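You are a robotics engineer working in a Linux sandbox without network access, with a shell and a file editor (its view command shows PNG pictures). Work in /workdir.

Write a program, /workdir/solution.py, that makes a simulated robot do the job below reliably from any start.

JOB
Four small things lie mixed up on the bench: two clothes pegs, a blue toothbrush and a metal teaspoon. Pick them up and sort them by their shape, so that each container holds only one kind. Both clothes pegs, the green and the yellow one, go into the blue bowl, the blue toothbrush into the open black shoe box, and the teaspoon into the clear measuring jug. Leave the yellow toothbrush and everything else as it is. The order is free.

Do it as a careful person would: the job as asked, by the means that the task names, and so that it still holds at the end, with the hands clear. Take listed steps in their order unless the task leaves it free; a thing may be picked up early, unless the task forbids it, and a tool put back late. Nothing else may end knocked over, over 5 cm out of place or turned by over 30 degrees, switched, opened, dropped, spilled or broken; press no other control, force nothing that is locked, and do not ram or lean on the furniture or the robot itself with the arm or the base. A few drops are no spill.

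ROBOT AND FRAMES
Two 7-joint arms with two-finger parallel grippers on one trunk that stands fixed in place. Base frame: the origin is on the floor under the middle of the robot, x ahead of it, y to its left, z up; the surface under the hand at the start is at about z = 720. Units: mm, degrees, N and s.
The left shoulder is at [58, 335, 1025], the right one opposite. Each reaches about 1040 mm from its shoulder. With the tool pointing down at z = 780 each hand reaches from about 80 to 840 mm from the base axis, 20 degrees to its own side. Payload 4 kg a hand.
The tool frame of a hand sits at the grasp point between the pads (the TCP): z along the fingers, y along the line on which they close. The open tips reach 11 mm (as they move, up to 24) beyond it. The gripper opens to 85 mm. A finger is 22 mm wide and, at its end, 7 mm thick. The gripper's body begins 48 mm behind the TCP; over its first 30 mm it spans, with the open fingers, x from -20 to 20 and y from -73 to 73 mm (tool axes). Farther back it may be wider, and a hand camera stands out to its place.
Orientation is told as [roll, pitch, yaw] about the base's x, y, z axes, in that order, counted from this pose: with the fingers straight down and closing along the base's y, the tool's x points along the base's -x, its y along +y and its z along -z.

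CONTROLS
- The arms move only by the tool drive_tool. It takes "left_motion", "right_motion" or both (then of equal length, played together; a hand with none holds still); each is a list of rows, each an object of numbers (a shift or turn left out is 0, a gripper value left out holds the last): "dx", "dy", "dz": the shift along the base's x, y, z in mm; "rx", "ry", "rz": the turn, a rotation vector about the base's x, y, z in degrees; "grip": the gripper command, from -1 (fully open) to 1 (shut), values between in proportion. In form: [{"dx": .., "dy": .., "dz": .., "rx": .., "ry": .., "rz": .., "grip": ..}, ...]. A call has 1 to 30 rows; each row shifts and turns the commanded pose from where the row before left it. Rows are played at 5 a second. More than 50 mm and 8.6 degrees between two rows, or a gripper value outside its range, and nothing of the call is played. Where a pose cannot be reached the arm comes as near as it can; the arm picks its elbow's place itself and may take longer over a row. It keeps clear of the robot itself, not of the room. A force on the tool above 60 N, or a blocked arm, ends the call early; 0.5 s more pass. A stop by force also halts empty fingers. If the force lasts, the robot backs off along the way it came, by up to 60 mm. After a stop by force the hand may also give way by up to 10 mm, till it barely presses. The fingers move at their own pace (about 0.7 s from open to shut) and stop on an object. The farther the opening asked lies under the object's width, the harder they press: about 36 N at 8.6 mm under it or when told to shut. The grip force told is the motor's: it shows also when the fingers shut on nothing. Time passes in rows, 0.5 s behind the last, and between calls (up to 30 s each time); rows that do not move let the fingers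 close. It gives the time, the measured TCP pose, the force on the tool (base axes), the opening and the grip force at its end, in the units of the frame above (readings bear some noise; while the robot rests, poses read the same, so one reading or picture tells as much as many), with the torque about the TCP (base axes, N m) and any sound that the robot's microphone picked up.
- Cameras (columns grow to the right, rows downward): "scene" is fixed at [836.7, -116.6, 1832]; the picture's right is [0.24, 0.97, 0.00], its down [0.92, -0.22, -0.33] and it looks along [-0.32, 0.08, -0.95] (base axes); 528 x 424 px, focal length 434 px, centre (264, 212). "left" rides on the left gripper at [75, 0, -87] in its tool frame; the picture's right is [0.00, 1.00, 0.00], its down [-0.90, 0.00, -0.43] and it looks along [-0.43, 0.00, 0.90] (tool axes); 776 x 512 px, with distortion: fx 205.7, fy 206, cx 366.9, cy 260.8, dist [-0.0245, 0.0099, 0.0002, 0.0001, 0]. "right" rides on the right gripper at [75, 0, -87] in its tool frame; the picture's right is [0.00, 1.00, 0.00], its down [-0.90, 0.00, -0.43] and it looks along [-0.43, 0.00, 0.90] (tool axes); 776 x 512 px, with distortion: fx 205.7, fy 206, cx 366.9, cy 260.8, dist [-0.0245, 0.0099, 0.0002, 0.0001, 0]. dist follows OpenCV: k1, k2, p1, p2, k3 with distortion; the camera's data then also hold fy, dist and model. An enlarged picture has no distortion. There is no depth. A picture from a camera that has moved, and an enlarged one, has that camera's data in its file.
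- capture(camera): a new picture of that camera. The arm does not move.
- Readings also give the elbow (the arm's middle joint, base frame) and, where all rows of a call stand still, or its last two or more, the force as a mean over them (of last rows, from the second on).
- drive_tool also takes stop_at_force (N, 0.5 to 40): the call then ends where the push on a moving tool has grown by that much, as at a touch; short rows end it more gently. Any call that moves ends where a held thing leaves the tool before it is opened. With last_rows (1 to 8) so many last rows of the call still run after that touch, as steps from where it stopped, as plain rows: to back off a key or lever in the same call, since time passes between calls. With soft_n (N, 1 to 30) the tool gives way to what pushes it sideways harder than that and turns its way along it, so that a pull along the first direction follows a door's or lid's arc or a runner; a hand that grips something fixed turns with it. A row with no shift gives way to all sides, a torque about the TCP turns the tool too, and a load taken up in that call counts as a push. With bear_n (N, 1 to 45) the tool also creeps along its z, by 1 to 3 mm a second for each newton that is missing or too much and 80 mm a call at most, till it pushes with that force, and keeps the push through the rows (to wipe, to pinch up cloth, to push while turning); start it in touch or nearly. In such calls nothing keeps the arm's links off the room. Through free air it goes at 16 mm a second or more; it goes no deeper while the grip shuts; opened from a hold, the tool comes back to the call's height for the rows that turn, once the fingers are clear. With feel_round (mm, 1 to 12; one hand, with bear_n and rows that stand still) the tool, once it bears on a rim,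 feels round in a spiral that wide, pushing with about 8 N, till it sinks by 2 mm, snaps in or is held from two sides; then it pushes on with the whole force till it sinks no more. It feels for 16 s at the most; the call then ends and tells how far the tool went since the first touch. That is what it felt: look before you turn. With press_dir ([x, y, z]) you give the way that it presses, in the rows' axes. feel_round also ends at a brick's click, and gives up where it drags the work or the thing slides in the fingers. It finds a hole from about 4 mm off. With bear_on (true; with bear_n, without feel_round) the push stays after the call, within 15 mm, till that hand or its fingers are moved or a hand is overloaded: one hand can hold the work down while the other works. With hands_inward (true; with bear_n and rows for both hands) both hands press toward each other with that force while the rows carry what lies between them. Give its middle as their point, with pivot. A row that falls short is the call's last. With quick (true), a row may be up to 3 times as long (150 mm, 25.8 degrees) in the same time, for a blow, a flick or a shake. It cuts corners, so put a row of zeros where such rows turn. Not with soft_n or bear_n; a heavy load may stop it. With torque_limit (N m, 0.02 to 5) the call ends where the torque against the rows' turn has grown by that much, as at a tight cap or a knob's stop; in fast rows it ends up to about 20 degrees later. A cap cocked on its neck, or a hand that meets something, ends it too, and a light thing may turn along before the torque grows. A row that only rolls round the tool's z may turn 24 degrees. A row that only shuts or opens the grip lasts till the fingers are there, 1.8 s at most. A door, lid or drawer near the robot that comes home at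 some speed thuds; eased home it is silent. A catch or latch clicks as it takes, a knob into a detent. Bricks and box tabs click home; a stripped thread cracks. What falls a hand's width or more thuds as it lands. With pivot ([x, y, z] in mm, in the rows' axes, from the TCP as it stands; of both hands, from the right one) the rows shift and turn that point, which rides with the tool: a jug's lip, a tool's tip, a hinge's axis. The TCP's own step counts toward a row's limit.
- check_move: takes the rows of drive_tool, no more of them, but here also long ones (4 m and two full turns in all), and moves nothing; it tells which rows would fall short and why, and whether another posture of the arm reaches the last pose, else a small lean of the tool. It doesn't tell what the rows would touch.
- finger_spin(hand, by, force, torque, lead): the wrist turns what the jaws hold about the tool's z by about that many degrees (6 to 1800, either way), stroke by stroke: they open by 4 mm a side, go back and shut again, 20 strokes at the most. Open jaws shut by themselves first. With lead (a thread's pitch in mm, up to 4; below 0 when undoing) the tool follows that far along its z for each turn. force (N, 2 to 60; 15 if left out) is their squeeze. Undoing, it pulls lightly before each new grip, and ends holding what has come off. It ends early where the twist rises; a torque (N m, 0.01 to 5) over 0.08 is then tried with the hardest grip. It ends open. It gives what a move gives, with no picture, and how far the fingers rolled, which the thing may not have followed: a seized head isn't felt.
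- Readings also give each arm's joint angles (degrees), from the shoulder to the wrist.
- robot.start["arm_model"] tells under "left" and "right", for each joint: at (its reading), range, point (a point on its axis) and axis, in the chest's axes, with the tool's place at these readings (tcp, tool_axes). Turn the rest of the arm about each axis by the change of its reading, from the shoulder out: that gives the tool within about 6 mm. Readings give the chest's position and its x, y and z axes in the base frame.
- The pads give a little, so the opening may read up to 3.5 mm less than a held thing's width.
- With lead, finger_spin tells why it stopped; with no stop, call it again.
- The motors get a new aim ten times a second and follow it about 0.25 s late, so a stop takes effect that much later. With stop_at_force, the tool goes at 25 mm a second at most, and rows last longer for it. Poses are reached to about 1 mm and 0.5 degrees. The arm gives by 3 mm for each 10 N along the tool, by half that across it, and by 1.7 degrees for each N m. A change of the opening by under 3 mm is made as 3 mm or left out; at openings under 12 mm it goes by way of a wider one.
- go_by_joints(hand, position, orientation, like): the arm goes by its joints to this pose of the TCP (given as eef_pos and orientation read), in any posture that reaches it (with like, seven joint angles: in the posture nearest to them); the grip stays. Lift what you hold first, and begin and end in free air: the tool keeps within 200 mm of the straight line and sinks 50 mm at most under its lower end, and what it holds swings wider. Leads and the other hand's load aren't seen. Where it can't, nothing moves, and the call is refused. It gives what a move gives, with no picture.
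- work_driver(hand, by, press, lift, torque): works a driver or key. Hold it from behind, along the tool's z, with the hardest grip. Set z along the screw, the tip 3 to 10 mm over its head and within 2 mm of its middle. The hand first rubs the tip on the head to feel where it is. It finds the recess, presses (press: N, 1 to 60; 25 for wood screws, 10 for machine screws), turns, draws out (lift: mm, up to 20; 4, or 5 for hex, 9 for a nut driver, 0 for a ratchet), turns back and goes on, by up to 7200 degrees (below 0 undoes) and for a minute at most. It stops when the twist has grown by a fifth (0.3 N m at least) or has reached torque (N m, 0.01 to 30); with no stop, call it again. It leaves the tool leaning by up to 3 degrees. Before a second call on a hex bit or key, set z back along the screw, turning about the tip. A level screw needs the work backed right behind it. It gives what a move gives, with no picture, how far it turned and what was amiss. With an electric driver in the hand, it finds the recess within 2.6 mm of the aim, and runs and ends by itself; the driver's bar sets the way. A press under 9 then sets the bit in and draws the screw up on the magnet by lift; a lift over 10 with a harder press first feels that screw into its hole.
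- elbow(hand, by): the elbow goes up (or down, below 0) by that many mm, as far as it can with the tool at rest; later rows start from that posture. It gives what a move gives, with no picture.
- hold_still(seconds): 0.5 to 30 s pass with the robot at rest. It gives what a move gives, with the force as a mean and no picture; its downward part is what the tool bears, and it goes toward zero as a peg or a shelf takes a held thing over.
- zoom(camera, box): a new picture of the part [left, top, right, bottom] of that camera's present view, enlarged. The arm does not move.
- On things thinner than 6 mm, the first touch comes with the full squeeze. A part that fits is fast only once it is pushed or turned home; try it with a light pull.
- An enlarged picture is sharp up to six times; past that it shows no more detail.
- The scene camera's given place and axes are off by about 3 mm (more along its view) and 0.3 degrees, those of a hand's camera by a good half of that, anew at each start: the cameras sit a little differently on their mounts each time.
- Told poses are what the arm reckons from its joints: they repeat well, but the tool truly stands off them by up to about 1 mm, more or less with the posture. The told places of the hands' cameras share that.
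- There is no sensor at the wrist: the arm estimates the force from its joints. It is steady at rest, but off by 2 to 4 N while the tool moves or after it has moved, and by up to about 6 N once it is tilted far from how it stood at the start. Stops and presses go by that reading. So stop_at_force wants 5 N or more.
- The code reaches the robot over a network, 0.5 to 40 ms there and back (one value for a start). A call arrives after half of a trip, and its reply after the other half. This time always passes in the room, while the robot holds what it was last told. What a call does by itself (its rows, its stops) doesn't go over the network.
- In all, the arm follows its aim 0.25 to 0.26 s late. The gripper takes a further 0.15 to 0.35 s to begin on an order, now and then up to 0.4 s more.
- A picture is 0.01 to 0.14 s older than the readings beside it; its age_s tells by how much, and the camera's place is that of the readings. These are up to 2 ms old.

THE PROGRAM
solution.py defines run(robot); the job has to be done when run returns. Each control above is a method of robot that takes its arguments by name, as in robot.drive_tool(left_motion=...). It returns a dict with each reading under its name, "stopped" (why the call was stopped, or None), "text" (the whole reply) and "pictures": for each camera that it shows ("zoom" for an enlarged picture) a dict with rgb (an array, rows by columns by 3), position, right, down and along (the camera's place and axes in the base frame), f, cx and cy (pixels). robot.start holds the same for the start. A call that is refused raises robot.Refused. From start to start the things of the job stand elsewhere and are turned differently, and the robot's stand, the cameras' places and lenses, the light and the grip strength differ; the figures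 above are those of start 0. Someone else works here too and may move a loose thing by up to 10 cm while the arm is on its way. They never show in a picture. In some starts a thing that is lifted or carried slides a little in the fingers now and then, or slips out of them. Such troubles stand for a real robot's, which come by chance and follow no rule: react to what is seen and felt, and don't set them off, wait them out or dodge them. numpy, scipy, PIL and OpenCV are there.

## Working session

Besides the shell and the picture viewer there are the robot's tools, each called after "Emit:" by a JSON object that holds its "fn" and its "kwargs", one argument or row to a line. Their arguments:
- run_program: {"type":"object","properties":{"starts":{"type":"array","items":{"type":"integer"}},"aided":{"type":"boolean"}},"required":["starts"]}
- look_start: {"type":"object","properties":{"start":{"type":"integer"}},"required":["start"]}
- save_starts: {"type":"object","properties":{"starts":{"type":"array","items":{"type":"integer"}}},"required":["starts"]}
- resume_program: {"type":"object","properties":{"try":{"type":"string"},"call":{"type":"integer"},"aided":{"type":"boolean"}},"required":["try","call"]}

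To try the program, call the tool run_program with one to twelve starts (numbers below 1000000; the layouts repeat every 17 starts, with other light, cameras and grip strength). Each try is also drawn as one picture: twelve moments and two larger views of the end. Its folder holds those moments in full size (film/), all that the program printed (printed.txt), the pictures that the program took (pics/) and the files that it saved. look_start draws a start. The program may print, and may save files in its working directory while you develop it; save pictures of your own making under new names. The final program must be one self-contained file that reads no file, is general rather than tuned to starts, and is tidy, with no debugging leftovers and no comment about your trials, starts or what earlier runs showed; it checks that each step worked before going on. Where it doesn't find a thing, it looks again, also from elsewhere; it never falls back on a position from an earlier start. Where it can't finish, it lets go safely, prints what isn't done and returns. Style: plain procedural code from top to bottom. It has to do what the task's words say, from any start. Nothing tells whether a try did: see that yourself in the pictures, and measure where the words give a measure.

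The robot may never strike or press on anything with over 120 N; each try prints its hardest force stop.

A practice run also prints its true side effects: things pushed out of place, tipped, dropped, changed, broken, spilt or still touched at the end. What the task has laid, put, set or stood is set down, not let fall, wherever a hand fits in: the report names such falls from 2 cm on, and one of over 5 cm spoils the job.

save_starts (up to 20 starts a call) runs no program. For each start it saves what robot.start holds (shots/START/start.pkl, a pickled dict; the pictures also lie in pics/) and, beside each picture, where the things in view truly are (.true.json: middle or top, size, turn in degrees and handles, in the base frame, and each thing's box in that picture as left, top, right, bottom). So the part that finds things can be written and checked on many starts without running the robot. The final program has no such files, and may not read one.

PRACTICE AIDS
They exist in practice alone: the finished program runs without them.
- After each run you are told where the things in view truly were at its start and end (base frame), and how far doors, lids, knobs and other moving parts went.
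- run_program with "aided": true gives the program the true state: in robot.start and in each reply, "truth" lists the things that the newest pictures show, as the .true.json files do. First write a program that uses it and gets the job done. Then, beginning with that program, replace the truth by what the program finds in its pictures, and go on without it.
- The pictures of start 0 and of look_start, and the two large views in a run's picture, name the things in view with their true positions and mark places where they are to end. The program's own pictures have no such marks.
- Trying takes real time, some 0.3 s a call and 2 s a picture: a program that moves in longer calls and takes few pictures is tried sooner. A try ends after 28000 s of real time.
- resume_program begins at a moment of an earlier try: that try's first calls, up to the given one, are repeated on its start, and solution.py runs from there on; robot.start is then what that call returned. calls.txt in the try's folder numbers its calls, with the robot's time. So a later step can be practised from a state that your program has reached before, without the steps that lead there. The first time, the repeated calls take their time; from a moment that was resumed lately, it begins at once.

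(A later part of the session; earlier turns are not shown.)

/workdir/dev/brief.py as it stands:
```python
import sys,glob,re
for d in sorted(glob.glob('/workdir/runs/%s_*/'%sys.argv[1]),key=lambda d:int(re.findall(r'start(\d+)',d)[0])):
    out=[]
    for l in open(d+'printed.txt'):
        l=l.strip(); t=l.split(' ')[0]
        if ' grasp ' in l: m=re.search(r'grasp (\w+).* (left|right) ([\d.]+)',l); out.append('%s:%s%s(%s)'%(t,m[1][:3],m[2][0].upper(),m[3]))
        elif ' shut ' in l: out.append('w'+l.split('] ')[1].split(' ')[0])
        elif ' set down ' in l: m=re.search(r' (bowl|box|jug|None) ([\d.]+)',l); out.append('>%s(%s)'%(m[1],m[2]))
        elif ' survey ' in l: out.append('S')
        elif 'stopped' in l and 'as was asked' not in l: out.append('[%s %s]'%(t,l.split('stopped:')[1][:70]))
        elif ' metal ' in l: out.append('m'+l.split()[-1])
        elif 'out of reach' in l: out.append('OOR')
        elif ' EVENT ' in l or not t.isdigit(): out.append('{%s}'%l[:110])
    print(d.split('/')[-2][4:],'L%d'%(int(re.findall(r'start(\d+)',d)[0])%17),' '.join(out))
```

Emit:
{"fn": "run_program", "kwargs": {
  "starts": [35,36,37,38,39,40]
}}

```text
start 35: the program ran to its end; ended at 337 s after 173 calls; force stops 0; side effects: none; picture: runs/009_start35/film.png
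truly, at the start (base frame, mm): clothes peg middle [471.0, 249.0, 725.0], turned 87.0 degrees; rinsing bowl middle [578.0, 300.0, 762.0], turned 2.0 degrees; clothes peg middle [606.0, 86.0, 725.0], turned 172.0 degrees; spare toothbrush middle [355.0, -11.0, 728.0], turned 105.0 degrees; shoe box middle [670.0, -40.0, 778.0], turned 0.0 degrees; teaspoon middle [390.0, -137.0, 727.0], turned -3.0 degrees; measuring jug middle [409.0, -317.0, 792.0], turned 112.0 degrees; wire drying stand middle [688.0, -385.0, 784.0], turned -90.0 degrees
truly, at the end (base frame, mm): clothes peg middle [579.0, 302.0, 729.0], turned 62.0 degrees; rinsing bowl middle [578.0, 300.0, 762.0], turned 2.0 degrees; clothes peg middle [567.0, 301.0, 738.0], turned 142.0 degrees; spare toothbrush middle [670.0, -39.0, 732.0], turned 0.0 degrees; shoe box middle [670.0, -40.0, 778.0], turned 0.0 degrees; teaspoon middle [415.0, -342.0, 781.0], turned 90.0 degrees; measuring jug middle [409.0, -317.0, 792.0], turned 112.0 degrees
truly, parts that move: peg arm turns from 0 (shut) to 13 (open) degrees: -0 at the start, -0 to -0 on the way, -0 at the end; peg arm turns from 0 (shut) to 13 (open) degrees: -0 at the start, -0 to -0 on the way, -0 at the end; peg arm turns from 0 (shut) to 13 (open) degrees: 8.5 at the start, 8.5 to 8.5 on the way, 8.5 at the end; peg arm turns from 0 (shut) to 13 (open) degrees: 9.8 at the start, 9.8 to 9.8 on the way, 9.8 at the end; peg arm turns from 0 (shut) to 13 (open) degrees: 9.8 at the start, 9.8 to 9.8 on the way, 9.8 at the end; peg arm turns from 0 (shut) to 13 (open) degrees: 9.9 at the start, 9.9 to 9.9 on the way, 9.9 at the end; peg arm turns from 0 (shut) to 13 (open) degrees: -0 at the start, -0 to -0 on the way, -0 at the end; peg arm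 turns from 0 (shut) to 13 (open) degrees: -0 at the start, -0 to -0 on the way, -0 at the end
.252421826790499, right: 3.683977008344155}
271 right travel [ 446. -169. 930. -30. 0. 0.] off [0.3 0.3 0.6] J [-3.3, 26.6, -36.4, 100.9, 17.9, 58.5, 110.2] w 34.7
271 around [ 390. -138.] {teaspoon: (([ 392. , -130.8, 351.5]), 0.78)}
271 grasp teaspoon right 0.4 (0, 35.0, -35, 0.0, 0.0, -40.0, 0.0, 4.1, 89)
276 right travel [ 291. -116. 930. -8. -6. -40.] off [1. 0.2 0.6] J [62.9, 13.2, -22.2, 137.0, 61.4, 54.0, 38.7] w 34.7
282 close [ 392. -130.8 351.5] None
284 hands teaspoon {left: 4.252421826790499, right: 2.2273564829489123}
288 right travel [ 447. -163. 930. -30. 0. 0.] off [-0.2 0.3 0.2] J [-0.7, 26.5, -33.9, 100.4, 16.8, 58.3, 110.7] w 34.7
288 around [ 392. -131.] {teaspoon: (([ 392. , -131.9, 351.5]), 0.78)}
288 grasp teaspoon right 0.4 (0, 35.0, -35, 0.0, 0.0, -40.0, 0.0, 4.1, 88)
294 right travel [ 291. -117. 930. -8. -6. -40.] off [-0.1 0.9 0.4] J [64.9, 12.5, -19.3, 137.1, 60.6, 52.8, 39.9] w 34.7
299 close [ 392. -131.9 351.5] None
305 right stopped: stopped in row 6 (right hand): the force on the tool changed by as much as was asked; the commanded pose now lies on the rows line, as far along as the tool got [342.2, -125.1, 744.6] [-3.1, -0.8, 1.9]
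305 touch [ 0.42157301 -0.73218823 -2.42915931] 2.1278966081267976
307 shut [ 0.32157301 -0.53218823 -0.22915931] 8.5 [-1.8, -1.6, -0.3]
307 direct (3.4396383812645177, (-10.0, 0.0, 90.0, 58.0, 5.0, 11))
312 right travel [ 446. -393. 981. -60. 0. 0.] off [-0.2 -0.9 0.1] J [4.6, 15.0, 18.2, 102.0, -5.4, 63.6, 135.3] w 8.5
312 refit jug [ 413.8 -337.5 0. ] [ 416.5 -330.3 0. ] [0.8 0.36]
312 set down teaspoon jug 3.4 (-10.0, 0.0, 90.0, 58.0, 5.0, 11)
319 right travel [ 416. -344. 1002. -270. -18. 0.] off [-0.3 -0.6 -0. ] J [54.3, 14.6, 51.9, 106.5, 7.4, 65.4, -96.1] w 8.5
326 lowered [-0.7 -0.63379287 0.95246478] 8.5 [-3.0, -1.4, -1.4]
330 right travel [ 416. -267. 930. -270. 0. 0.] off [ 0.3 1.1 -0.3] J [43.4, 18.1, 42.2, 112.9, -14.4, 54.4, -84.0] w 18.7
330 refit jug [ 416.5 -330.3 0. ] [ 417.8 -331.6 0. ] [0.78 0.33]
330 metal 827.0
330 around [ 416. -330.] {teaspoon: (([ 417.8, -331.6, 0. ]), 0)}
337 right travel [ 300. -430. 1130. -65. 0. 0.] off [-1.1 -0.6 -0.2] J [41.1, -15.5, 47.3, 99.5, 11.4, 90.7, 120.3] w 18.4
337 survey {bowl: ([578., 300., 0.]), box: ([674., -40., 0.]), jug: ([ 418., -332., 0.]), rack: ([ 685., -391., 90.])} {green peg: (([ 581., 301., -119.]), 0.99), yellow peg: (([567., 303., 142.]), 1.0), toothbrush: (([672., -39., 0.]), 0.87), teaspoon: (([ 418., -332., 0.]), 0)}

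start 36: the program ran to its end; ended at 339 s after 180 calls; force stops 0; side effects: none; picture: runs/009_start36/film.png
truly, at the start (base frame, mm): clothes peg middle [474.0, 67.0, 725.0], turned -177.0 degrees; rinsing bowl middle [510.0, 292.0, 762.0], turned 54.0 degrees; clothes peg middle [333.0, 92.0, 725.0], turned -116.0 degrees; spare toothbrush middle [306.0, -123.0, 728.0], turned -118.0 degrees; shoe box middle [620.0, -90.0, 778.0], turned 0.0 degrees; teaspoon middle [391.0, -160.0, 727.0], turned -85.0 degrees; measuring jug middle [335.0, -488.0, 792.0], turned -158.0 degrees; peg arm middle [467.0, 73.0, 725.0], turned to -0.0 degrees (shut 0.0, open 13.0); peg arm middle [324.0, 88.0, 725.0], turned to -0.0 degrees (shut 0.0, open 13.0); wire drying stand middle [638.0, -435.0, 784.0], turned -90.0 degrees
truly, at the end (base frame, mm): clothes peg middle [512.0, 294.0, 729.0], turned -165.0 degrees; rinsing bowl middle [510.0, 292.0, 762.0], turned 54.0 degrees; clothes peg middle [513.0, 283.0, 738.0], turned -74.0 degrees; spare toothbrush middle [621.0, -92.0, 732.0], turned 180.0 degrees; shoe box middle [620.0, -90.0, 778.0], turned 0.0 degrees; teaspoon middle [347.0, -486.0, 773.0], turned 73.0 degrees; measuring jug middle [335.0, -488.0, 792.0], turned -158.0 degrees
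truly, parts that move: peg arm turns from 0 (shut) to 13 (open) degrees: -0 at the start, -0 to -0 on the way, -0 at the end; peg arm turns from 0 (shut) to 13 (open) degrees: -0 at the start, -0 to -0 on the way, -0 at the end; peg arm turns from 0 (shut) to 13 (open) degrees: -0 at the start, -0 to -0 on the way, -0 at the end; peg arm turns from 0 (shut) to 13 (open) degrees: -0 at the start, -0 to -0 on the way, -0 at the end; peg arm turns from 0 (shut) to 13 (open) degrees: -0 at the start, -0 to -0 on the way, -0 at the end; peg arm turns from 0 (shut) to 13 (open) degrees: -0 at the start, -0 to -0 on the way, -0 at the end; peg arm turns from 0 (shut) to 13 (open) degrees: -0 at the start, -0 to -0 on the way, -0 at the end; peg arm turns from 0 (shut) to 13 (open) degrees: -0 at the start, -0 to -0 on the way, -0 at the end
, -51.4, 103.7, 26.5, 59.8, 78.9] w 30.0
270 refit box [618.7 -91.3 0.2] [618.7 -91.8 0. ] [0.88 0.57]
270 around [ 417. -166.] {teaspoon: (([ 405.2, -164.2, 272. ]), 0.74)}
270 grasp teaspoon right 4.3 (0, 35.0, -35, 15.0, 0.0, -40.0, 0.0, 3.9, 10)
277 right travel [384. -65. 930. -73. -38. -12.] off [-0.6 -0.1 -0.6] J [41.7, 44.2, -31.5, 84.4, 42.7, 94.8, 23.2] w 34.7
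282 close [ 405.2 -164.2 272. ] None
285 hands teaspoon {left: 8.692282200667803, right: 6.016448377097959}
291 right travel [ 422. -226. 930. -75. 0. 0.] off [ 0.4 0.4 -0.1] J [-18.5, 23.6, -46.6, 108.8, 21.1, 55.8, 67.4] w 34.7
291 refit box [618.7 -91.8 0. ] [619. -91.5 0.1] [0.66 0.55]
291 around [ 405. -164.] {teaspoon: (([ 405.2, -164.6, 272. ]), 0.75)}
291 grasp teaspoon right 4.2 (0, 35.0, -35, 15.0, 0.0, -40.0, 0.0, 3.9, 11)
297 right travel [384. -65. 930. -73. -38. -12.] off [-0.3 -0.1 -0.2] J [41.3, 44.0, -31.4, 84.3, 42.2, 94.7, 23.9] w 34.7
302 close [ 405.2 -164.6 272. ] None
308 right stopped: stopped in row 6 (right hand): the force on the tool changed by as much as was asked; the commanded pose now lies on the rows line, as far along as the tool got [399.6, -114.2, 744.8] [-0.8, 2.7, 2.6]
308 touch [ 0.2719584 0.39490239 -2.22915931] 2.1278966081267976
310 shut [ 0.4719584 0.39490239 -0.12915931] 9.0 [-0.6, 2.4, 1.5]
310 direct (4.807956744988972, (-10.0, 0.0, 75.0, 58.0, 5.0, 11))
319 right travel [ 361. -419. 992. -270. 0. 0.] off [ 0.2 0.7 -0.5] J [-6.8, 4.3, 10.7, 112.9, -1.1, 62.8, -72.0] w 9.0
319 refit jug [ 360.7 -482.8 0. ] [ 349.5 -483. 0. ] [0.82 0.28]
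319 set down teaspoon jug 4.8 (-10.0, 0.0, 75.0, 58.0, 5.0, 11)
321 right travel [ 346. -496. 1002. -285. -17. 5.] off [-0.5 -0.1 0.4] J [-3.2, 5.5, 11.6, 112.4, 18.9, 63.7, -98.8] w 9.0
328 lowered [-0.58527961 0.19032016 1.15246478] 9.0 [-1.4, 2.0, 2.2]
332 right travel [ 366. -421. 930. -285. 0. 0.] off [ 0.7 -0.6 0.4] J [-8.6, 10.3, 9.4, 119.0, -1.8, 50.8, -86.3] w 18.7
332 refit jug [ 349.5 -483. 0. ] [ 349.7 -482.7 0. ] [0.81 0.37]
332 metal 1064.0
332 around [ 350. -483.] {teaspoon: (([ 349.7, -482.7, 0. ]), 0)}
339 right travel [ 300. -430. 1130. -65. 0. 0.] off [-0.7 -0.2 -1.7] J [-12.8, -7.9, 8.5, 98.6, 1.1, 89.1, 136.3] w 18.7
339 survey {bowl: ([511., 294., 0.]), box: ([619., -92., 0.]), jug: ([ 350., -483., 0.]), rack: ([ 646., -436., 90.])} {green peg: (([518., 292., 15.]), 0.96), yellow peg: (([512., 284., 106.]), 0.97), toothbrush: (([620., -92., 180.]), 0.86), teaspoon: (([ 350., -483., 0.]), 0)}

start 37: the program ran to its end; ended at 320 s after 172 calls; force stops 0; side effects: none; picture: runs/009_start37/film.png
truly, at the start (base frame, mm): clothes peg middle [360.0, 237.0, 725.0], turned -111.0 degrees; rinsing bowl middle [554.0, 321.0, 762.0], turned -60.0 degrees; clothes peg middle [541.0, 140.0, 725.0], turned 139.0 degrees; spare toothbrush middle [364.0, 125.0, 728.0], turned -39.0 degrees; shoe box middle [670.0, -40.0, 778.0], turned 0.0 degrees; teaspoon middle [366.0, -78.0, 727.0], turned 62.0 degrees; measuring jug middle [428.0, -457.0, 792.0], turned -155.0 degrees; peg arm middle [540.0, 150.0, 725.0], turned to -0.0 degrees (shut 0.0, open 13.0); wire drying stand middle [688.0, -385.0, 784.0], turned -90.0 degrees; peg arm middle [351.0, 233.0, 725.0], turned to -0.0 degrees (shut 0.0, open 13.0)
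truly, at the end (base frame, mm): clothes peg middle [552.0, 321.0, 729.0], turned 45.0 degrees; rinsing bowl middle [554.0, 321.0, 762.0], turned -60.0 degrees; clothes peg middle [548.0, 327.0, 738.0], turned 146.0 degrees; spare toothbrush middle [673.0, -41.0, 732.0], turned 180.0 degrees; shoe box middle [670.0, -40.0, 778.0], turned 0.0 degrees; teaspoon middle [483.0, 62.0, 727.0], turned 79.0 degrees; measuring jug middle [428.0, -457.0, 792.0], turned -155.0 degrees
truly, parts that move: peg arm turns from 0 (shut) to 13 (open) degrees: -0 at the start, -0 to -0 on the way, -0 at the end; peg arm turns from 0 (shut) to 13 (open) degrees: -0 at the start, -0 to -0 on the way, -0 at the end; peg arm turns from 0 (shut) to 13 (open) degrees: -0 at the start, -0 to -0 on the way, -0 at the end; peg arm turns from 0 (shut) to 13 (open) degrees: -0 at the start, -0 to -0 on the way, -0 at the end; peg arm turns from 0 (shut) to 13 (open) degrees: -0 at the start, -0 to -0 on the way, -0 at the end; peg arm turns from 0 (shut) to 13 (open) degrees: -0 at the start, -0 to -0 on the way, -0 at the end; peg arm turns from 0 (shut) to 13 (open) degrees: -0 at the start, -0 to -0 on the way, -0 at the end; peg arm turns from 0 (shut) to 13 (open) degrees: -0 at the start, -0 to -0 on the way, -0 at the end
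 20)
253 right travel [ 436. 32. 930. -105. 21. -6.] off [-0.1 -0.5 -0.7] J [47.5, 25.0, 16.5, 103.0, -33.8, 40.7, 65.2] w 8.4
261 lowered [-0.26714224 -0.43199398 1.17493425] 8.4 [-1.7, -1.7, -1.1]
264 hands teaspoon {left: 4.836561023049912, right: 2.4493559212237788}
268 right travel [ 431. 13. 930. -105. 0. 0.] off [1. 0.3 0.4] J [58.7, 33.5, 26.6, 85.1, -16.1, 65.0, 45.8] w 18.8
268 refit box [671.2 -40.2 0.3] [669.9 -39.4 0.4] [0.8 0.61]
268 around [447. 75.] {teaspoon: (([447. , 73.6, 75. ]), 0.76)}
268 grasp teaspoon right 0.4 (0, 35.0, -35, 0.0, 0.0, -40.0, 180.0, 4.1, 25)
273 right travel [ 421. -25. 930. -105. 39. -10.] off [-0.4 0.6 0.6] J [9.1, 20.6, -14.1, 123.4, -68.9, 28.1, 114.4] w 34.8
279 close [447. 73.6 75. ] (([446.5, 71.9, 75.5]), 0.63)
285 right stopped: stopped in row 6 (right hand): the force on the tool changed by as much as was asked; the commanded pose now lies on the rows line, as far along as the tool got [433.8, 23.8, 744.9] [-2.5, -0.3, -1.4]
285 touch [-0.01992044 -0.74995788 -2.12915931] 2.1278966081267976
287 shut [-0.11992044 -0.84995788 1.17084069] 0.0 [-1.1, 0.3, 1.0]
290 hands teaspoon {left: 4.836561023049912, right: 2.4493559212237788}
295 right travel [ 430. 12. 930. -105. 0. 0.] off [ 0.9 -0.2 0.8] J [65.7, 35.4, 38.6, 85.7, -23.1, 66.9, 51.9] w 34.8
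295 refit box [669.9 -39.4 0.4] [670.1 -39.7 0.3] [0.8 0.61]
295 around [447. 74.] {teaspoon: (([467.7, 69.4, 77.5]), 0.77)}
295 grasp teaspoon right 2.1 (0, 35.0, -35, -15.0, 0.0, -40.0, 180.0, 3.9, 19)
300 right travel [ 429. -24. 930. -118. 35. -18.] off [ 0.4 -0. -0.3] J [37.2, 17.6, 15.1, 128.0, -87.8, 27.7, 117.0] w 34.8
306 close [467.7 69.4 77.5] (([467. , 69.1, 78. ]), 0.64)
312 right stopped: stopped in row 6 (right hand): the force on the tool changed by as much as was asked; the commanded pose now lies on the rows line, as far along as the tool got [453.4, 22.2, 744.8] [-1.9, -1.1, -1.2]
312 touch [ 0.5327737 0.94729832 -2.22915931] 2.1278966081267976
314 shut [0.6327737 0.64729832 1.27084069] 0.0 [0.7, -0.5, 0.5]
320 right travel [ 300. -430. 1130. -65. 0. 0.] off [-0.1 -0.2 -0.5] J [29.7, -12.3, 41.1, 99.1, 7.9, 90.1, 125.8] w 34.8
320 survey {bowl: ([553., 322., 0.]), box: ([670., -40., 0.]), jug: ([ 440., -455., 0.]), rack: ([ 686., -387., 90.])} {green peg: (([ 551., 319., -135.]), 0.96), yellow peg: (([540., 333., 147.]), 0.82), toothbrush: (([670., -44., 180.]), 0.86), teaspoon: (([481., 60., 79.]), 0.57)}
Not done: the teaspoon is not in the jug.

start 38: the program ran to its end; ended at 357 s after 184 calls; force stops 0; side effects: none; picture: runs/009_start38/film.png
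truly, at the start (base frame, mm): clothes peg middle [383.0, -108.0, 725.0], turned -90.0 degrees; rinsing bowl middle [433.0, 266.0, 762.0], turned 84.0 degrees; clothes peg middle [422.0, -19.0, 725.0], turned 155.0 degrees; spare toothbrush middle [326.0, 69.0, 728.0], turned -89.0 degrees; shoe box middle [670.0, -40.0, 778.0], turned 0.0 degrees; teaspoon middle [608.0, 97.0, 727.0], turned 174.0 degrees; measuring jug middle [419.0, -333.0, 792.0], turned 25.0 degrees
truly, at the end (base frame, mm): clothes peg middle [433.0, 267.0, 729.0], turned -15.0 degrees; rinsing bowl middle [433.0, 266.0, 762.0], turned 84.0 degrees; clothes peg middle [435.0, 260.0, 740.0], turned -106.0 degrees; spare toothbrush middle [668.0, -41.0, 732.0], turned -180.0 degrees; shoe box middle [670.0, -40.0, 778.0], turned 0.0 degrees; teaspoon middle [400.0, -97.0, 727.0], turned -78.0 degrees; measuring jug middle [419.0, -333.0, 792.0], turned 25.0 degrees; peg arm middle [427.0, 255.0, 738.0], turned to -0.0 degrees (shut 0.0, open 13.0)
truly, parts that move: peg arm turns from 0 (shut) to 13 (open) degrees: -0 at the start, -0 to -0 on the way, -0 at the end; peg arm turns from 0 (shut) to 13 (open) degrees: -0 at the start, -0 to -0 on the way, -0 at the end; peg arm turns from 0 (shut) to 13 (open) degrees: -0 at the start, -0 to -0 on the way, -0 at the end; peg arm turns from 0 (shut) to 13 (open) degrees: -0 at the start, -0 to -0 on the way, -0 at the end; peg arm turns from 0 (shut) to 13 (open) degrees: -0 at the start, -0 to -0 on the way, -0 at the end; peg arm turns from 0 (shut) to 13 (open) degrees: -0 at the start, -0 to -0 on the way, -0 at the end; peg arm turns from 0 (shut) to 13 (open) degrees: -0 at the start, -0 to -0 on the way, -0 at the end; peg arm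 turns from 0 (shut) to 13 (open) degrees: -0 at the start, -0 to -0 on the way, -0 at the end
 56.7, -38.5, 60.8, 43.9, 110.9, 15.5] w 34.7
295 close [393.8 -98. 274. ] None
298 hands teaspoon {left: 4.244270583153693, right: 2.153817552238488}
302 right travel [ 394. -162. 930. -90. 0. 0.] off [-0.1 -0.5 0. ] J [-11.8, 25.5, -52.5, 108.9, 24.2, 57.2, 38.4] w 34.7
302 around [394. -98.] {teaspoon: (([394.3, -98.3, 274. ]), 0.72)}
302 grasp teaspoon right 0.4 (0, 35.0, -35, 0.0, 0.0, -40.0, 0.0, 4.1, 49)
306 right travel [387. 4. 930. -86. -40. -3.] off [ 0.4 -0.8 0.1] J [46.2, 54.7, -30.2, 60.7, 38.4, 108.2, 19.6] w 34.7
312 close [394.3 -98.3 274. ] None
318 right stopped: stopped in row 6 (right hand): the force on the tool changed by as much as was asked; the commanded pose now lies on the rows line, as far along as the tool got [390.5, -47.2, 744.4] [-3.8, -2.1, 3.2]
318 touch [-0.26194517 0.47012954 -2.62915931] 2.1278966081267976
320 shut [0.53805483 1.27012954 3.47084069] 3.1 [-2.3, -2.8, 8.2]
320 direct (3.4396383812645177, (-10.0, 0.0, 90.0, 58.0, 5.0, 11))
322 right stopped: stopped in row 3 (right hand): the held thing left the tool; the commanded pose is now the measured one [390.6, -47.3, 834.5] [-2.1, -1.6, 1.6]
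329 right travel [ 300. -430. 1130. -65. 0. 0.] off [ 0.6 -0.5 0.2] J [-2.7, -8.1, 16.8, 98.2, 2.3, 89.7, 134.2] w 30.1
329 survey {bowl: ([435., 265., 0.]), box: ([669., -40., -0.]), jug: ([ 399., -343., 0.]), rack: ([ 682., -363., 90.])} {green peg: (([435., 264., 165.]), 0.99), yellow peg: (([434., 259., 75.]), 0.99), toothbrush: (([ 666., -41., -180.]), 0.86), teaspoon: (([ 393., -101., 282.]), 0.72)}
329 hands teaspoon {left: 4.244270583153693, right: 2.153817552238488}
340 right travel [ 424. -156. 930. -60. 0. 0.] off [ 0.3 1.2 -0.4] J [21.4, 20.7, -5.6, 104.3, 2.7, 55.1, 92.0] w 30.1
340 around [ 393. -101.] {teaspoon: (([398.7, -97.4, 281.5]), 0.73)}
340 grasp teaspoon right 0.4 (0, 35.0, -35, 0.0, 0.0, -40.0, 0.0, 4.1, 60)
345 right travel [378. 3. 930. -79. -39. -8.] off [-0.1 -0.7 0.6] J [69.2, 48.3, 14.6, 68.4, 16.3, 93.7, 41.6] w 34.7
351 close [398.7 -97.4 281.5] None
357 right travel [ 300. -430. 1130. -65. 0. 0.] off [-0.5 0.1 0.1] J [42.0, -15.8, 48.2, 99.3, 11.3, 90.9, 120.3] w 34.7
357 survey {bowl: ([435., 265., 0.]), box: ([669., -40., -0.]), jug: ([ 399., -343., 0.]), rack: ([ 682., -363., 90.])} {green peg: (([435., 264., 165.]), 0.99), yellow peg: (([434., 259., 75.]), 0.99), toothbrush: (([ 666., -41., -180.]), 0.86), teaspoon: (([ 393., -101., 282.]), 0.74)}
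Not done: the teaspoon is not in the jug.

start 39: the program ran to its end; ended at 306 s after 152 calls; force stops 0; side effects: none; picture: runs/009_start39/film.png
truly, at the start (base frame, mm): clothes peg middle [554.0, 163.0, 725.0], turned -3.0 degrees; rinsing bowl middle [609.0, 351.0, 762.0], turned -161.0 degrees; clothes peg middle [328.0, 246.0, 725.0], turned -87.0 degrees; spare toothbrush middle [433.0, 121.0, 728.0], turned -56.0 degrees; shoe box middle [670.0, 10.0, 778.0], turned 0.0 degrees; teaspoon middle [464.0, -182.0, 727.0], turned 17.0 degrees; measuring jug middle [418.0, -374.0, 792.0], turned 25.0 degrees; peg arm middle [322.0, 239.0, 725.0], turned to -0.0 degrees (shut 0.0, open 13.0); peg arm middle [561.0, 156.0, 725.0], turned to -0.0 degrees (shut 0.0, open 13.0)
truly, at the end (base frame, mm): clothes peg middle [609.0, 356.0, 729.0], turned 63.0 degrees; rinsing bowl middle [609.0, 351.0, 762.0], turned -162.0 degrees; clothes peg middle [615.0, 346.0, 739.0], turned 127.0 degrees; spare toothbrush middle [660.0, 7.0, 732.0], turned 0.0 degrees; shoe box middle [670.0, 10.0, 778.0], turned 0.0 degrees; teaspoon middle [406.0, -383.0, 775.0], turned 90.0 degrees; measuring jug middle [418.0, -374.0, 792.0], turned 25.0 degrees
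truly, parts that move: peg arm turns from 0 (shut) to 13 (open) degrees: -0 at the start, -0 to -0 on the way, -0 at the end; peg arm turns from 0 (shut) to 13 (open) degrees: -0 at the start, -0 to -0 on the way, -0 at the end; peg arm turns from 0 (shut) to 13 (open) degrees: -0 at the start, -0 to -0 on the way, -0 at the end; peg arm turns from 0 (shut) to 13 (open) degrees: 5.4 at the start, 5.4 to 5.4 on the way, 5.4 at the end; peg arm turns from 0 (shut) to 13 (open) degrees: 6.2 at the start, 6.2 to 6.2 on the way, 6.2 at the end; peg arm turns from 0 (shut) to 13 (open) degrees: 6.2 at the start, 6.2 to 6.2 on the way, 6.2 at the end; peg arm turns from 0 (shut) to 13 (open) degrees: 6.2 at the start, 6.2 to 6.2 on the way, 6.2 at the end; peg arm turns from 0 (shut) to 13 (open) degrees: 6.2 at the start, 6.2 to 6.2 on the way, 6.2 at the end
 None 0.5 (375.0, 75.0, 105.0, 0.0, 0.0, 63)
227 right travel [384. 41. 930. -75. 0. 0.] off [0.9 0. 0.6] J [55.7, 30.8, 11.3, 87.2, -6.7, 62.7, 62.1] w 8.4
235 lowered [1.14133342 0.00740392 0.4125231 ] 8.4 [-0.3, -1.0, -1.3]
238 hands teaspoon {left: 4.439433620154897, right: 2.1990402028123928}
241 right travel [391. 13. 930. -75. 0. 0.] off [ 0.1 -0. 0.5] J [53.5, 28.8, 11.7, 90.8, -6.5, 61.0, 64.8] w 19.1
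241 around [375. 75.] {teaspoon: (([374.5, 75.5, 104.5]), 0.7)}
241 grasp teaspoon right 0.4 (0, 35.0, -35, 0.0, 0.0, -40.0, 0.0, 4.1, 39)
250 right travel [ 400. -23. 930. -256. 39. 10.] off [0.8 0.9 0.2] J [40.2, 30.0, 33.8, 110.7, -63.0, 68.4, -46.4] w 35.2
255 close [374.5 75.5 104.5] None
258 hands teaspoon {left: 4.439433620154897, right: 2.1990402028123928}
263 right travel [ 329. 121. 930. -225. 0. 0.] off [ 1.6 0.9 -1.4] J [82.1, 38.9, 40.8, 80.9, -25.6, 69.6, -83.7] w 35.2
263 around [375. 76.] {teaspoon: (([374.7, 75.7, 104.5]), 0.68)}
263 grasp teaspoon right 0.4 (0, 35.0, -35, 0.0, 0.0, -40.0, 0.0, 4.1, 39)
268 right travel [ 400. -23. 930. -256. 39. 10.] off [-0. 1. 0.1] J [39.9, 30.2, 33.7, 110.8, -63.4, 68.8, -46.1] w 35.2
274 close [374.7 75.7 104.5] None
280 touch [ 0.36597018 0.28043894 -2.62915931] 2.1278966081267976
281 shut [-0.03402982 0.38043894 -2.12915931] 8.8 [-0.9, -1.5, 3.5]
281 direct (3.508984003762701, (-10.0, 0.0, 90.0, 58.0, 5.0, 11))
286 right travel [ 388. -322. 981. -255. 0. 0.] off [ 0.4 -0.6 -1.6] J [46.6, 8.5, 52.3, 113.5, -8.0, 60.8, -65.8] w 8.8
286 refit jug [ 404.7 -384. 0. ] [ 403.9 -381.5 0. ] [0.8 0.33]
286 set down teaspoon jug 3.5 (-10.0, 0.0, 90.0, 58.0, 5.0, 11)
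288 right travel [ 404. -395. 1002. -270. -18. 0.] off [ 0.1 0.6 -0.3] J [51.4, 12.6, 56.2, 109.3, 8.7, 63.0, -90.0] w 8.8
295 lowered [0. 0.26620713 0.45246478] 8.8 [-0.8, -1.1, -0.6]
299 right travel [ 404. -318. 930. -270. 0. 0.] off [0.3 0.6 0.5] J [38.7, 16.2, 46.0, 115.8, -14.4, 53.8, -75.4] w 18.5
299 refit jug [ 403.9 -381.5 0. ] [ 403.7 -380.5 0. ] [0.77 0.32]
299 metal 705.0
299 around [ 404. -382.] {teaspoon: (([ 403.7, -380.5, 0. ]), 0)}
306 right travel [ 300. -430. 1130. -65. 0. 0.] off [0.1 0.6 0.7] J [43.7, -15.6, 49.1, 99.0, 11.8, 91.4, 119.8] w 18.5
306 survey {bowl: ([610., 350., 0.]), box: ([670., 10., -0.]), jug: ([ 404., -380., 0.]), rack: ([ 687., -338., 90.])} {green peg: (([ 611., 355., -117.]), 0.98), yellow peg: (([618., 352., -53.]), 0.96), toothbrush: (([658., 7., 0.]), 0.99), teaspoon: (([ 404., -380., 0.]), 0)}

start 40: the program ran to its end; ended at 291 s after 156 calls; force stops 0; side effects: none; picture: runs/009_start40/film.png
truly, at the start (base frame, mm): clothes peg middle [430.0, 225.0, 725.0], turned 3.0 degrees; rinsing bowl middle [545.0, 470.0, 762.0], turned 178.0 degrees; clothes peg middle [655.0, 168.0, 725.0], turned -20.0 degrees; spare toothbrush middle [360.0, 19.0, 728.0], turned 78.0 degrees; shoe box middle [670.0, 10.0, 778.0], turned 0.0 degrees; teaspoon middle [422.0, -5.0, 727.0], turned -85.0 degrees; measuring jug middle [397.0, -186.0, 792.0], turned -4.0 degrees; peg arm middle [437.0, 219.0, 725.0], turned to -0.0 degrees (shut 0.0, open 13.0)
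truly, at the end (base frame, mm): clothes peg middle [547.0, 472.0, 729.0], turned -105.0 degrees; rinsing bowl middle [545.0, 470.0, 762.0], turned 178.0 degrees; clothes peg middle [554.0, 471.0, 739.0], turned -15.0 degrees; spare toothbrush middle [661.0, 10.0, 732.0], turned 1.0 degrees; shoe box middle [670.0, 10.0, 778.0], turned 0.0 degrees; teaspoon middle [383.0, -188.0, 775.0], turned 132.0 degrees; measuring jug middle [397.0, -186.0, 792.0], turned -4.0 degrees
truly, parts that move: peg arm turns from 0 (shut) to 13 (open) degrees: -0 at the start, -0 to -0 on the way, -0 at the end; peg arm turns from 0 (shut) to 13 (open) degrees: -0 at the start, -0 to -0 on the way, -0 at the end; peg arm turns from 0 (shut) to 13 (open) degrees: -0 at the start, -0 to -0 on the way, -0 at the end; peg arm turns from 0 (shut) to 13 (open) degrees: -0 at the start, -0 to -0 on the way, -0 at the end; peg arm turns from 0 (shut) to 13 (open) degrees: -0 at the start, -0 to -0 on the way, -0 at the end; peg arm turns from 0 (shut) to 13 (open) degrees: -0 at the start, -0 to -0 on the way, -0 at the end; peg arm turns from 0 (shut) to 13 (open) degrees: -0 at the start, -0 to -0 on the way, -0 at the end; peg arm turns from 0 (shut) to 13 (open) degrees: -0 at the start, -0 to -0 on the way, -0 at the end
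7)
223 right travel [414. 95. 930. -85. -40. -3.] off [-1.3 -3. 0.9] J [64.3, 66.7, 14.6, 27.0, 11.9, 117.2, 40.4] w 35.6
229 close [422.6 -6.7 275. ] None
232 hands teaspoon {left: 3.5345259845161436, right: 2.218316311303969}
234 right travel [423. -70. 930. -90. 0. 0.] off [-10.7 162.4 -3.4] J [67.7, 68.2, 29.9, 27.0, 0.7, 117.1, 47.0] w 35.6
234 refit box [673.3 8.6 -0.5] None [0.46 0.39]
234 around [423. -7.] {teaspoon: (([422.4, -5.7, 275. ]), 0.62)}
234 grasp teaspoon right 0.4 (0, 35.0, -35, 0.0, 0.0, -40.0, 0.0, 4.1, 37)
239 right travel [414. 96. 930. -85. -40. -3.] off [-0.5 -1.5 0.4] J [66.0, 67.6, 22.2, 26.0, 6.5, 117.4, 45.6] w 35.6
241 hands teaspoon {left: 3.5345259845161436, right: 2.218316311303969}
246 right travel [422. -69. 930. -90. 0. 0.] off [-0.4 0.1 0.7] J [46.2, 25.2, 14.9, 97.3, -7.2, 58.3, 60.8] w 35.6
246 refit box [673.3 8.6 -0.5] [670.6 8.9 0. ] [0.62 0.53]
246 around [422. -6.] {teaspoon: (([422.9, -7.2, 275.5]), 0.77)}
246 grasp teaspoon right 0.4 (0, 35.0, -35, 0.0, 0.0, -40.0, 0.0, 4.1, 34)
251 right travel [413. 95. 930. -84. -40. -4.] off [-0.1 -2.3 -0.1] J [67.4, 67.9, 29.8, 26.6, 0.5, 117.4, 47.6] w 35.6
256 close [422.9 -7.2 275.5] None
262 touch [ 0.8738277 0.86204461 -2.42915931] 2.1278966081267976
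264 shut [ 0.8738277 1.56204461 -1.32915931] 8.7 [-0.3, 3.1, 4.8]
264 direct (3.4396383812644875, (-10.0, 0.0, 165.0, 58.0, 5.0, 11))
268 right travel [ 381. -255. 981. -90. 0. 0.] off [-1.3 -1.3 -2.2] J [45.1, 7.6, 36.5, 113.0, -5.1, 60.8, 84.1] w 8.7
268 refit jug [ 381.3 -190.8 0. ] [ 381.6 -185.3 0. ] [0.82 0.28]
268 set down teaspoon jug 3.4 (-10.0, 0.0, 135.0, 58.0, 5.0, 11)
274 right travel [ 391. -195. 1002. -225. -13. -13.] off [0.1 0.8 0.1] J [74.9, 7.9, 43.0, 111.5, 13.9, 59.0, -84.3] w 8.7
281 lowered [0.12440023 0.77559977 0.85246478] 8.7 [0.9, 0.8, 0.5]
285 right travel [ 337. -140. 930. -225. 0. 0.] off [0.4 0.1 0.5] J [64.2, 13.7, 36.1, 117.0, -9.8, 52.5, -67.7] w 18.8
285 refit jug [ 381.6 -185.3 0. ] [ 382.1 -185.8 0. ] [0.78 0.25]
285 metal 610.0
285 around [ 382. -185.] {teaspoon: (([ 382.1, -185.8, 0. ]), 0)}
290 right travel [ 300. -430. 1130. -65. 0. 0.] off [ 0.7 -0.3 -0.4] J [71.6, -29.3, 55.6, 99.1, 24.0, 97.8, 98.8] w 18.8
290 survey {bowl: ([545., 472., 0.]), box: ([671., 9., 0.]), jug: ([ 382., -186., 0.]), rack: ([ 689., -335., 91.])} {green peg: (([545., 474., 75.]), 0.96), yellow peg: (([557., 470., -16.]), 0.81), toothbrush: (([662., 7., 1.]), 0.86), teaspoon: (([ 382., -186., 0.]), 0)}
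```

```bash
python3 /workdir/dev/brief.py 009
```

```text
start35 L1 S 28:greL(6.6) w12.2 >bowl(1.8) 79:yelL(6.8) w0.0 114:yelL(1.8) w14.3 >bowl(5.1) 176:tooR(0.0) w12.2 >box(0.0) 226:teaR(1.9) 246:teaR(1.9) w0.0 271:teaR(0.4) 288:teaR(0.4) w8.5 >jug(3.4) m827.0 S
start36 L2 S 26:greL(3.1) w0.0 58:greL(0.8) w13.7 >bowl(1.2) 98:yelL(0.0) w13.7 >bowl(5.8) 160:tooR(0.0) w12.5 >box(0.0) 205:teaR(0.5) 225:teaR(0.9) w8.6 [246  stopped in row 3 (right hand): the held thing left the tool; the comm] S 270:teaR(4.3) 291:teaR(4.2) w9.0 >jug(4.8) m1064.0 S
start37 L3 S 24:greL(0.0) w13.6 >bowl(0.8) 72:yelL(0.8) w13.6 >bowl(4.2) 130:tooR(0.0) w11.9 >box(0.0) 179:teaR(1.9) w0.0 206:teaR(1.9) w0.0 230:teaR(1.9) w8.4 >None(0.3) 268:teaR(0.4) w0.0 295:teaR(2.1) w0.0 S {Not done: the teaspoon is not in the jug.}
start38 L4 S 26:greL(0.0) w0.0 57:greL(0.0) w13.6 >bowl(0.4) 100:yelL(0.8) w13.6 >bowl(3.9) 166:tooR(0.0) w12.4 >box(0.0) 218:teaR(13.6) 243:teaR(13.5) w3.1 >None(0.5) 284:teaR(0.4) 302:teaR(0.4) w3.1 [322  stopped in row 3 (right hand): the held thing left the tool; the comm] S 340:teaR(0.4) S {Not done: the teaspoon is not in the jug.}
start39 L5 S 27:greL(5.0) w13.2 >bowl(1.9) 76:yelL(0.0) w13.6 >bowl(6.3) S 146:tooL(0.0) w12.1 >box(0.5) 201:teaR(2.7) w8.4 >None(0.5) 241:teaR(0.4) 263:teaR(0.4) w8.8 >jug(3.5) m705.0 S
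start40 L6 S 25:greL(0.0) w0.0 54:greL(0.0) w13.7 >bowl(2.6) 104:yelL(2.6) w14.0 >bowl(5.8) 170:tooR(0.0) w12.3 >box(0.5) 216:teaR(0.4) 234:teaR(0.4) 246:teaR(0.4) w8.7 >jug(3.4) m610.0 S
```

```bash
cd /workdir && for s in 36 38 40; do grep -v -E 'travel|hands|stopped|survey|refit' runs/009_start$s/printed.txt | sed -n 4,11p | cut -c1-170; echo; done; grep -v -E 'travel|hands|stopped|survey|refit' runs/009_start35/printed.txt | awk '$1>70 && $1<130' | cut -c1-200;  grep -v -E 'travel|hands|stopped|survey|refit' runs/009_start37/printed.txt | awk '$1>170 && $1<262' | cut -c1-200
```

```text
26 around [476. 67.] {green peg: (([474.8, 69.4, 3.6]), 0.97), yellow peg: (([ 329.2, 94. , -115.9]), 0.97)}
26 grasp green peg left 3.1 (0, 43.0, 0, -15.0, 0.0, -22.0, 180.0, 8.8, 16)
40 close [474.8 69.4 3.6] (([474.2, 68.8, 3.6]), 0.96)
46 touch [-0.48509302 0.10513906 -3.0734297 ] 3.188965875684688
48 shut [-0.28509302 -0.29486094 0.0265703 ] 0.0 [-1.2, 0.3, 0.6]
55 around [475. 69.] {green peg: (([566.5, 85.4, 25.3]), 0.96)}
58 around [566. 85.] {green peg: (([565.7, 85.2, 25.3]), 0.97)}
58 grasp green peg left 0.8 (0, 43.0, 0, 0.0, 0.0, 12.0, 180.0, 8.8, 22)

26 around [ 384. -110.] {green peg: (([ 381.9, -109.4, 90.5]), 0.98), yellow peg: (([423.4, -18.2, -24.8]), 1.0)}
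26 grasp green peg left 0.0 (0, 43.0, 0, 0.0, 0.0, 0.0, 0.0, 8.8, 41)
40 close [ 381.9 -109.4 90.5] (([ 380.8, -109.4, 90.3]), 0.97)
46 touch [ 0.36695298 0.47070574 -3.83178562] 3.345168798926079
48 shut [ 0.86695298 0.17070574 -0.53178562] 0.0 [0.3, 2.7, -1.0]
55 around [ 382. -109.] {green peg: (([327.8, -82.3, 113.3]), 0.98), yellow peg: (([423.2, -18.4, -24.7]), 0.98)}
57 around [328. -82.] {green peg: (([328.1, -82.1, 113.4]), 0.98), yellow peg: (([424.3, -17.6, 156.3]), 0.99)}
57 grasp green peg left 0.0 (0, 43.0, 0, 0.0, 0.0, 0.0, 0.0, 8.8, 77)

25 around [429. 225.] {green peg: (([ 430.9, 225.4, -177.7]), 0.95)}
25 grasp green peg left 0.0 (0, 43.0, 0, 0.0, 0.0, 0.0, 0.0, 8.8, 88)
37 close [ 430.9 225.4 -177.7] (([ 427.6, 225.5, -177.9]), 0.93)
43 touch [ 0.23546966 -0.22772169 -2.63178562] 3.345168798926079
45 shut [ 0.13546966 -0.02772169 0.46821438] 0.0 [-0.4, 0.8, -1.8]
52 around [431. 225.] {green peg: (([500.3, 271.4, 159.6]), 0.96)}
54 around [500. 271.] {green peg: (([499.1, 270.6, 159.6]), 0.96)}
54 grasp green peg left 0.0 (0, 43.0, 0, 0.0, 0.0, 0.0, 0.0, 8.8, 53)

71 around [578. 300.] {green peg: (([ 583. , 299.4, -118.7]), 0.98)}
79 around [607. 87.] {yellow peg: (([605.8, 87.6, -8. ]), 0.98)}
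79 grasp yellow peg left 6.8 (90, 85, 0, 0.0, 0.0, 22.0, 0.0, 8.8, 12)
92 close [605.8 87.6 -8. ] (([605.4, 87.4, -7.9]), 0.99)
98 touch [-0.67397681 -0.14977497 -6.63397135] 5.545939478181566
101 shut [-0.17397681 0.35022503 5.56602865] 0.0 [-5.9, 5.0, 16.2]
112 around [606. 88.] {yellow peg: (([674.6, 131.1, 15.2]), 1.0)}
114 around [675. 131.] {yellow peg: (([675.3, 131.6, 15.2]), 0.99)}
114 grasp yellow peg left 1.8 (0, 31.0, 0, 0.0, -8.0, 0.0, 180.0, 4.5, 23)
127 close [675.3 131.6 15.2] (([674.6, 131.4, 15.3]), 0.96)
173 around [670. -41.] {toothbrush: (([673.1, -41.2, 179.7]), 0.88)}
179 around [364. -81.] {teaspoon: (([365.8, -80.2, 62. ]), 0.76)}
179 grasp teaspoon right 1.9 (0, 35.0, -35, 0.0, 0.0, -22.0, 180.0, 3.8, 122)
190 close [365.8 -80.2 62. ] (([365.1, -79.7, 62. ]), 0.76)
196 touch [ 0.28163276 0.210554 -2.32506575] 2.3230820371982386
198 shut [0.28163276 0.110554 0.97493425] 0.0 [-1.6, -0.4, 1.3]
206 around [366. -80.] {teaspoon: (([362.6, -76.4, 58.5]), 0.76)}
206 grasp teaspoon right 1.9 (0, 35.0, -35, 0.0, 0.0, -22.0, 180.0, 3.8, 130)
215 close [362.6 -76.4 58.5] (([362.2, -76.8, 58.5]), 0.77)
221 touch [ 0.40591618 0.39258102 -2.42506575] 2.3230820371982386
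223 shut [ 0.20591618 -0.20741898 0.97493425] 0.0 [0.6, 0.4, 0.9]
230 around [363. -76.] {teaspoon: (([370. , -77.9, 64. ]), 0.77)}
230 grasp teaspoon right 1.9 (0, 35.0, -35, 0.0, 0.0, -22.0, 180.0, 3.8, 114)
239 close [370. -77.9 64. ] (([369.2, -79.2, 64. ]), 0.76)
245 touch [ 0.59296361 0.55834126 -2.32506575] 2.3230820371982386
247 shut [ 0.09296361 0.95834126 -0.02506575] 8.4 [0.3, -0.8, -2.0]
247 direct []
247 set down teaspoon None 0.3 (447.0, 75.0, 75.0, 0.0, 0.0, 20)
261 lowered [-0.26714224 -0.43199398 1.17493425] 8.4 [-1.7, -1.7, -1.1]
```

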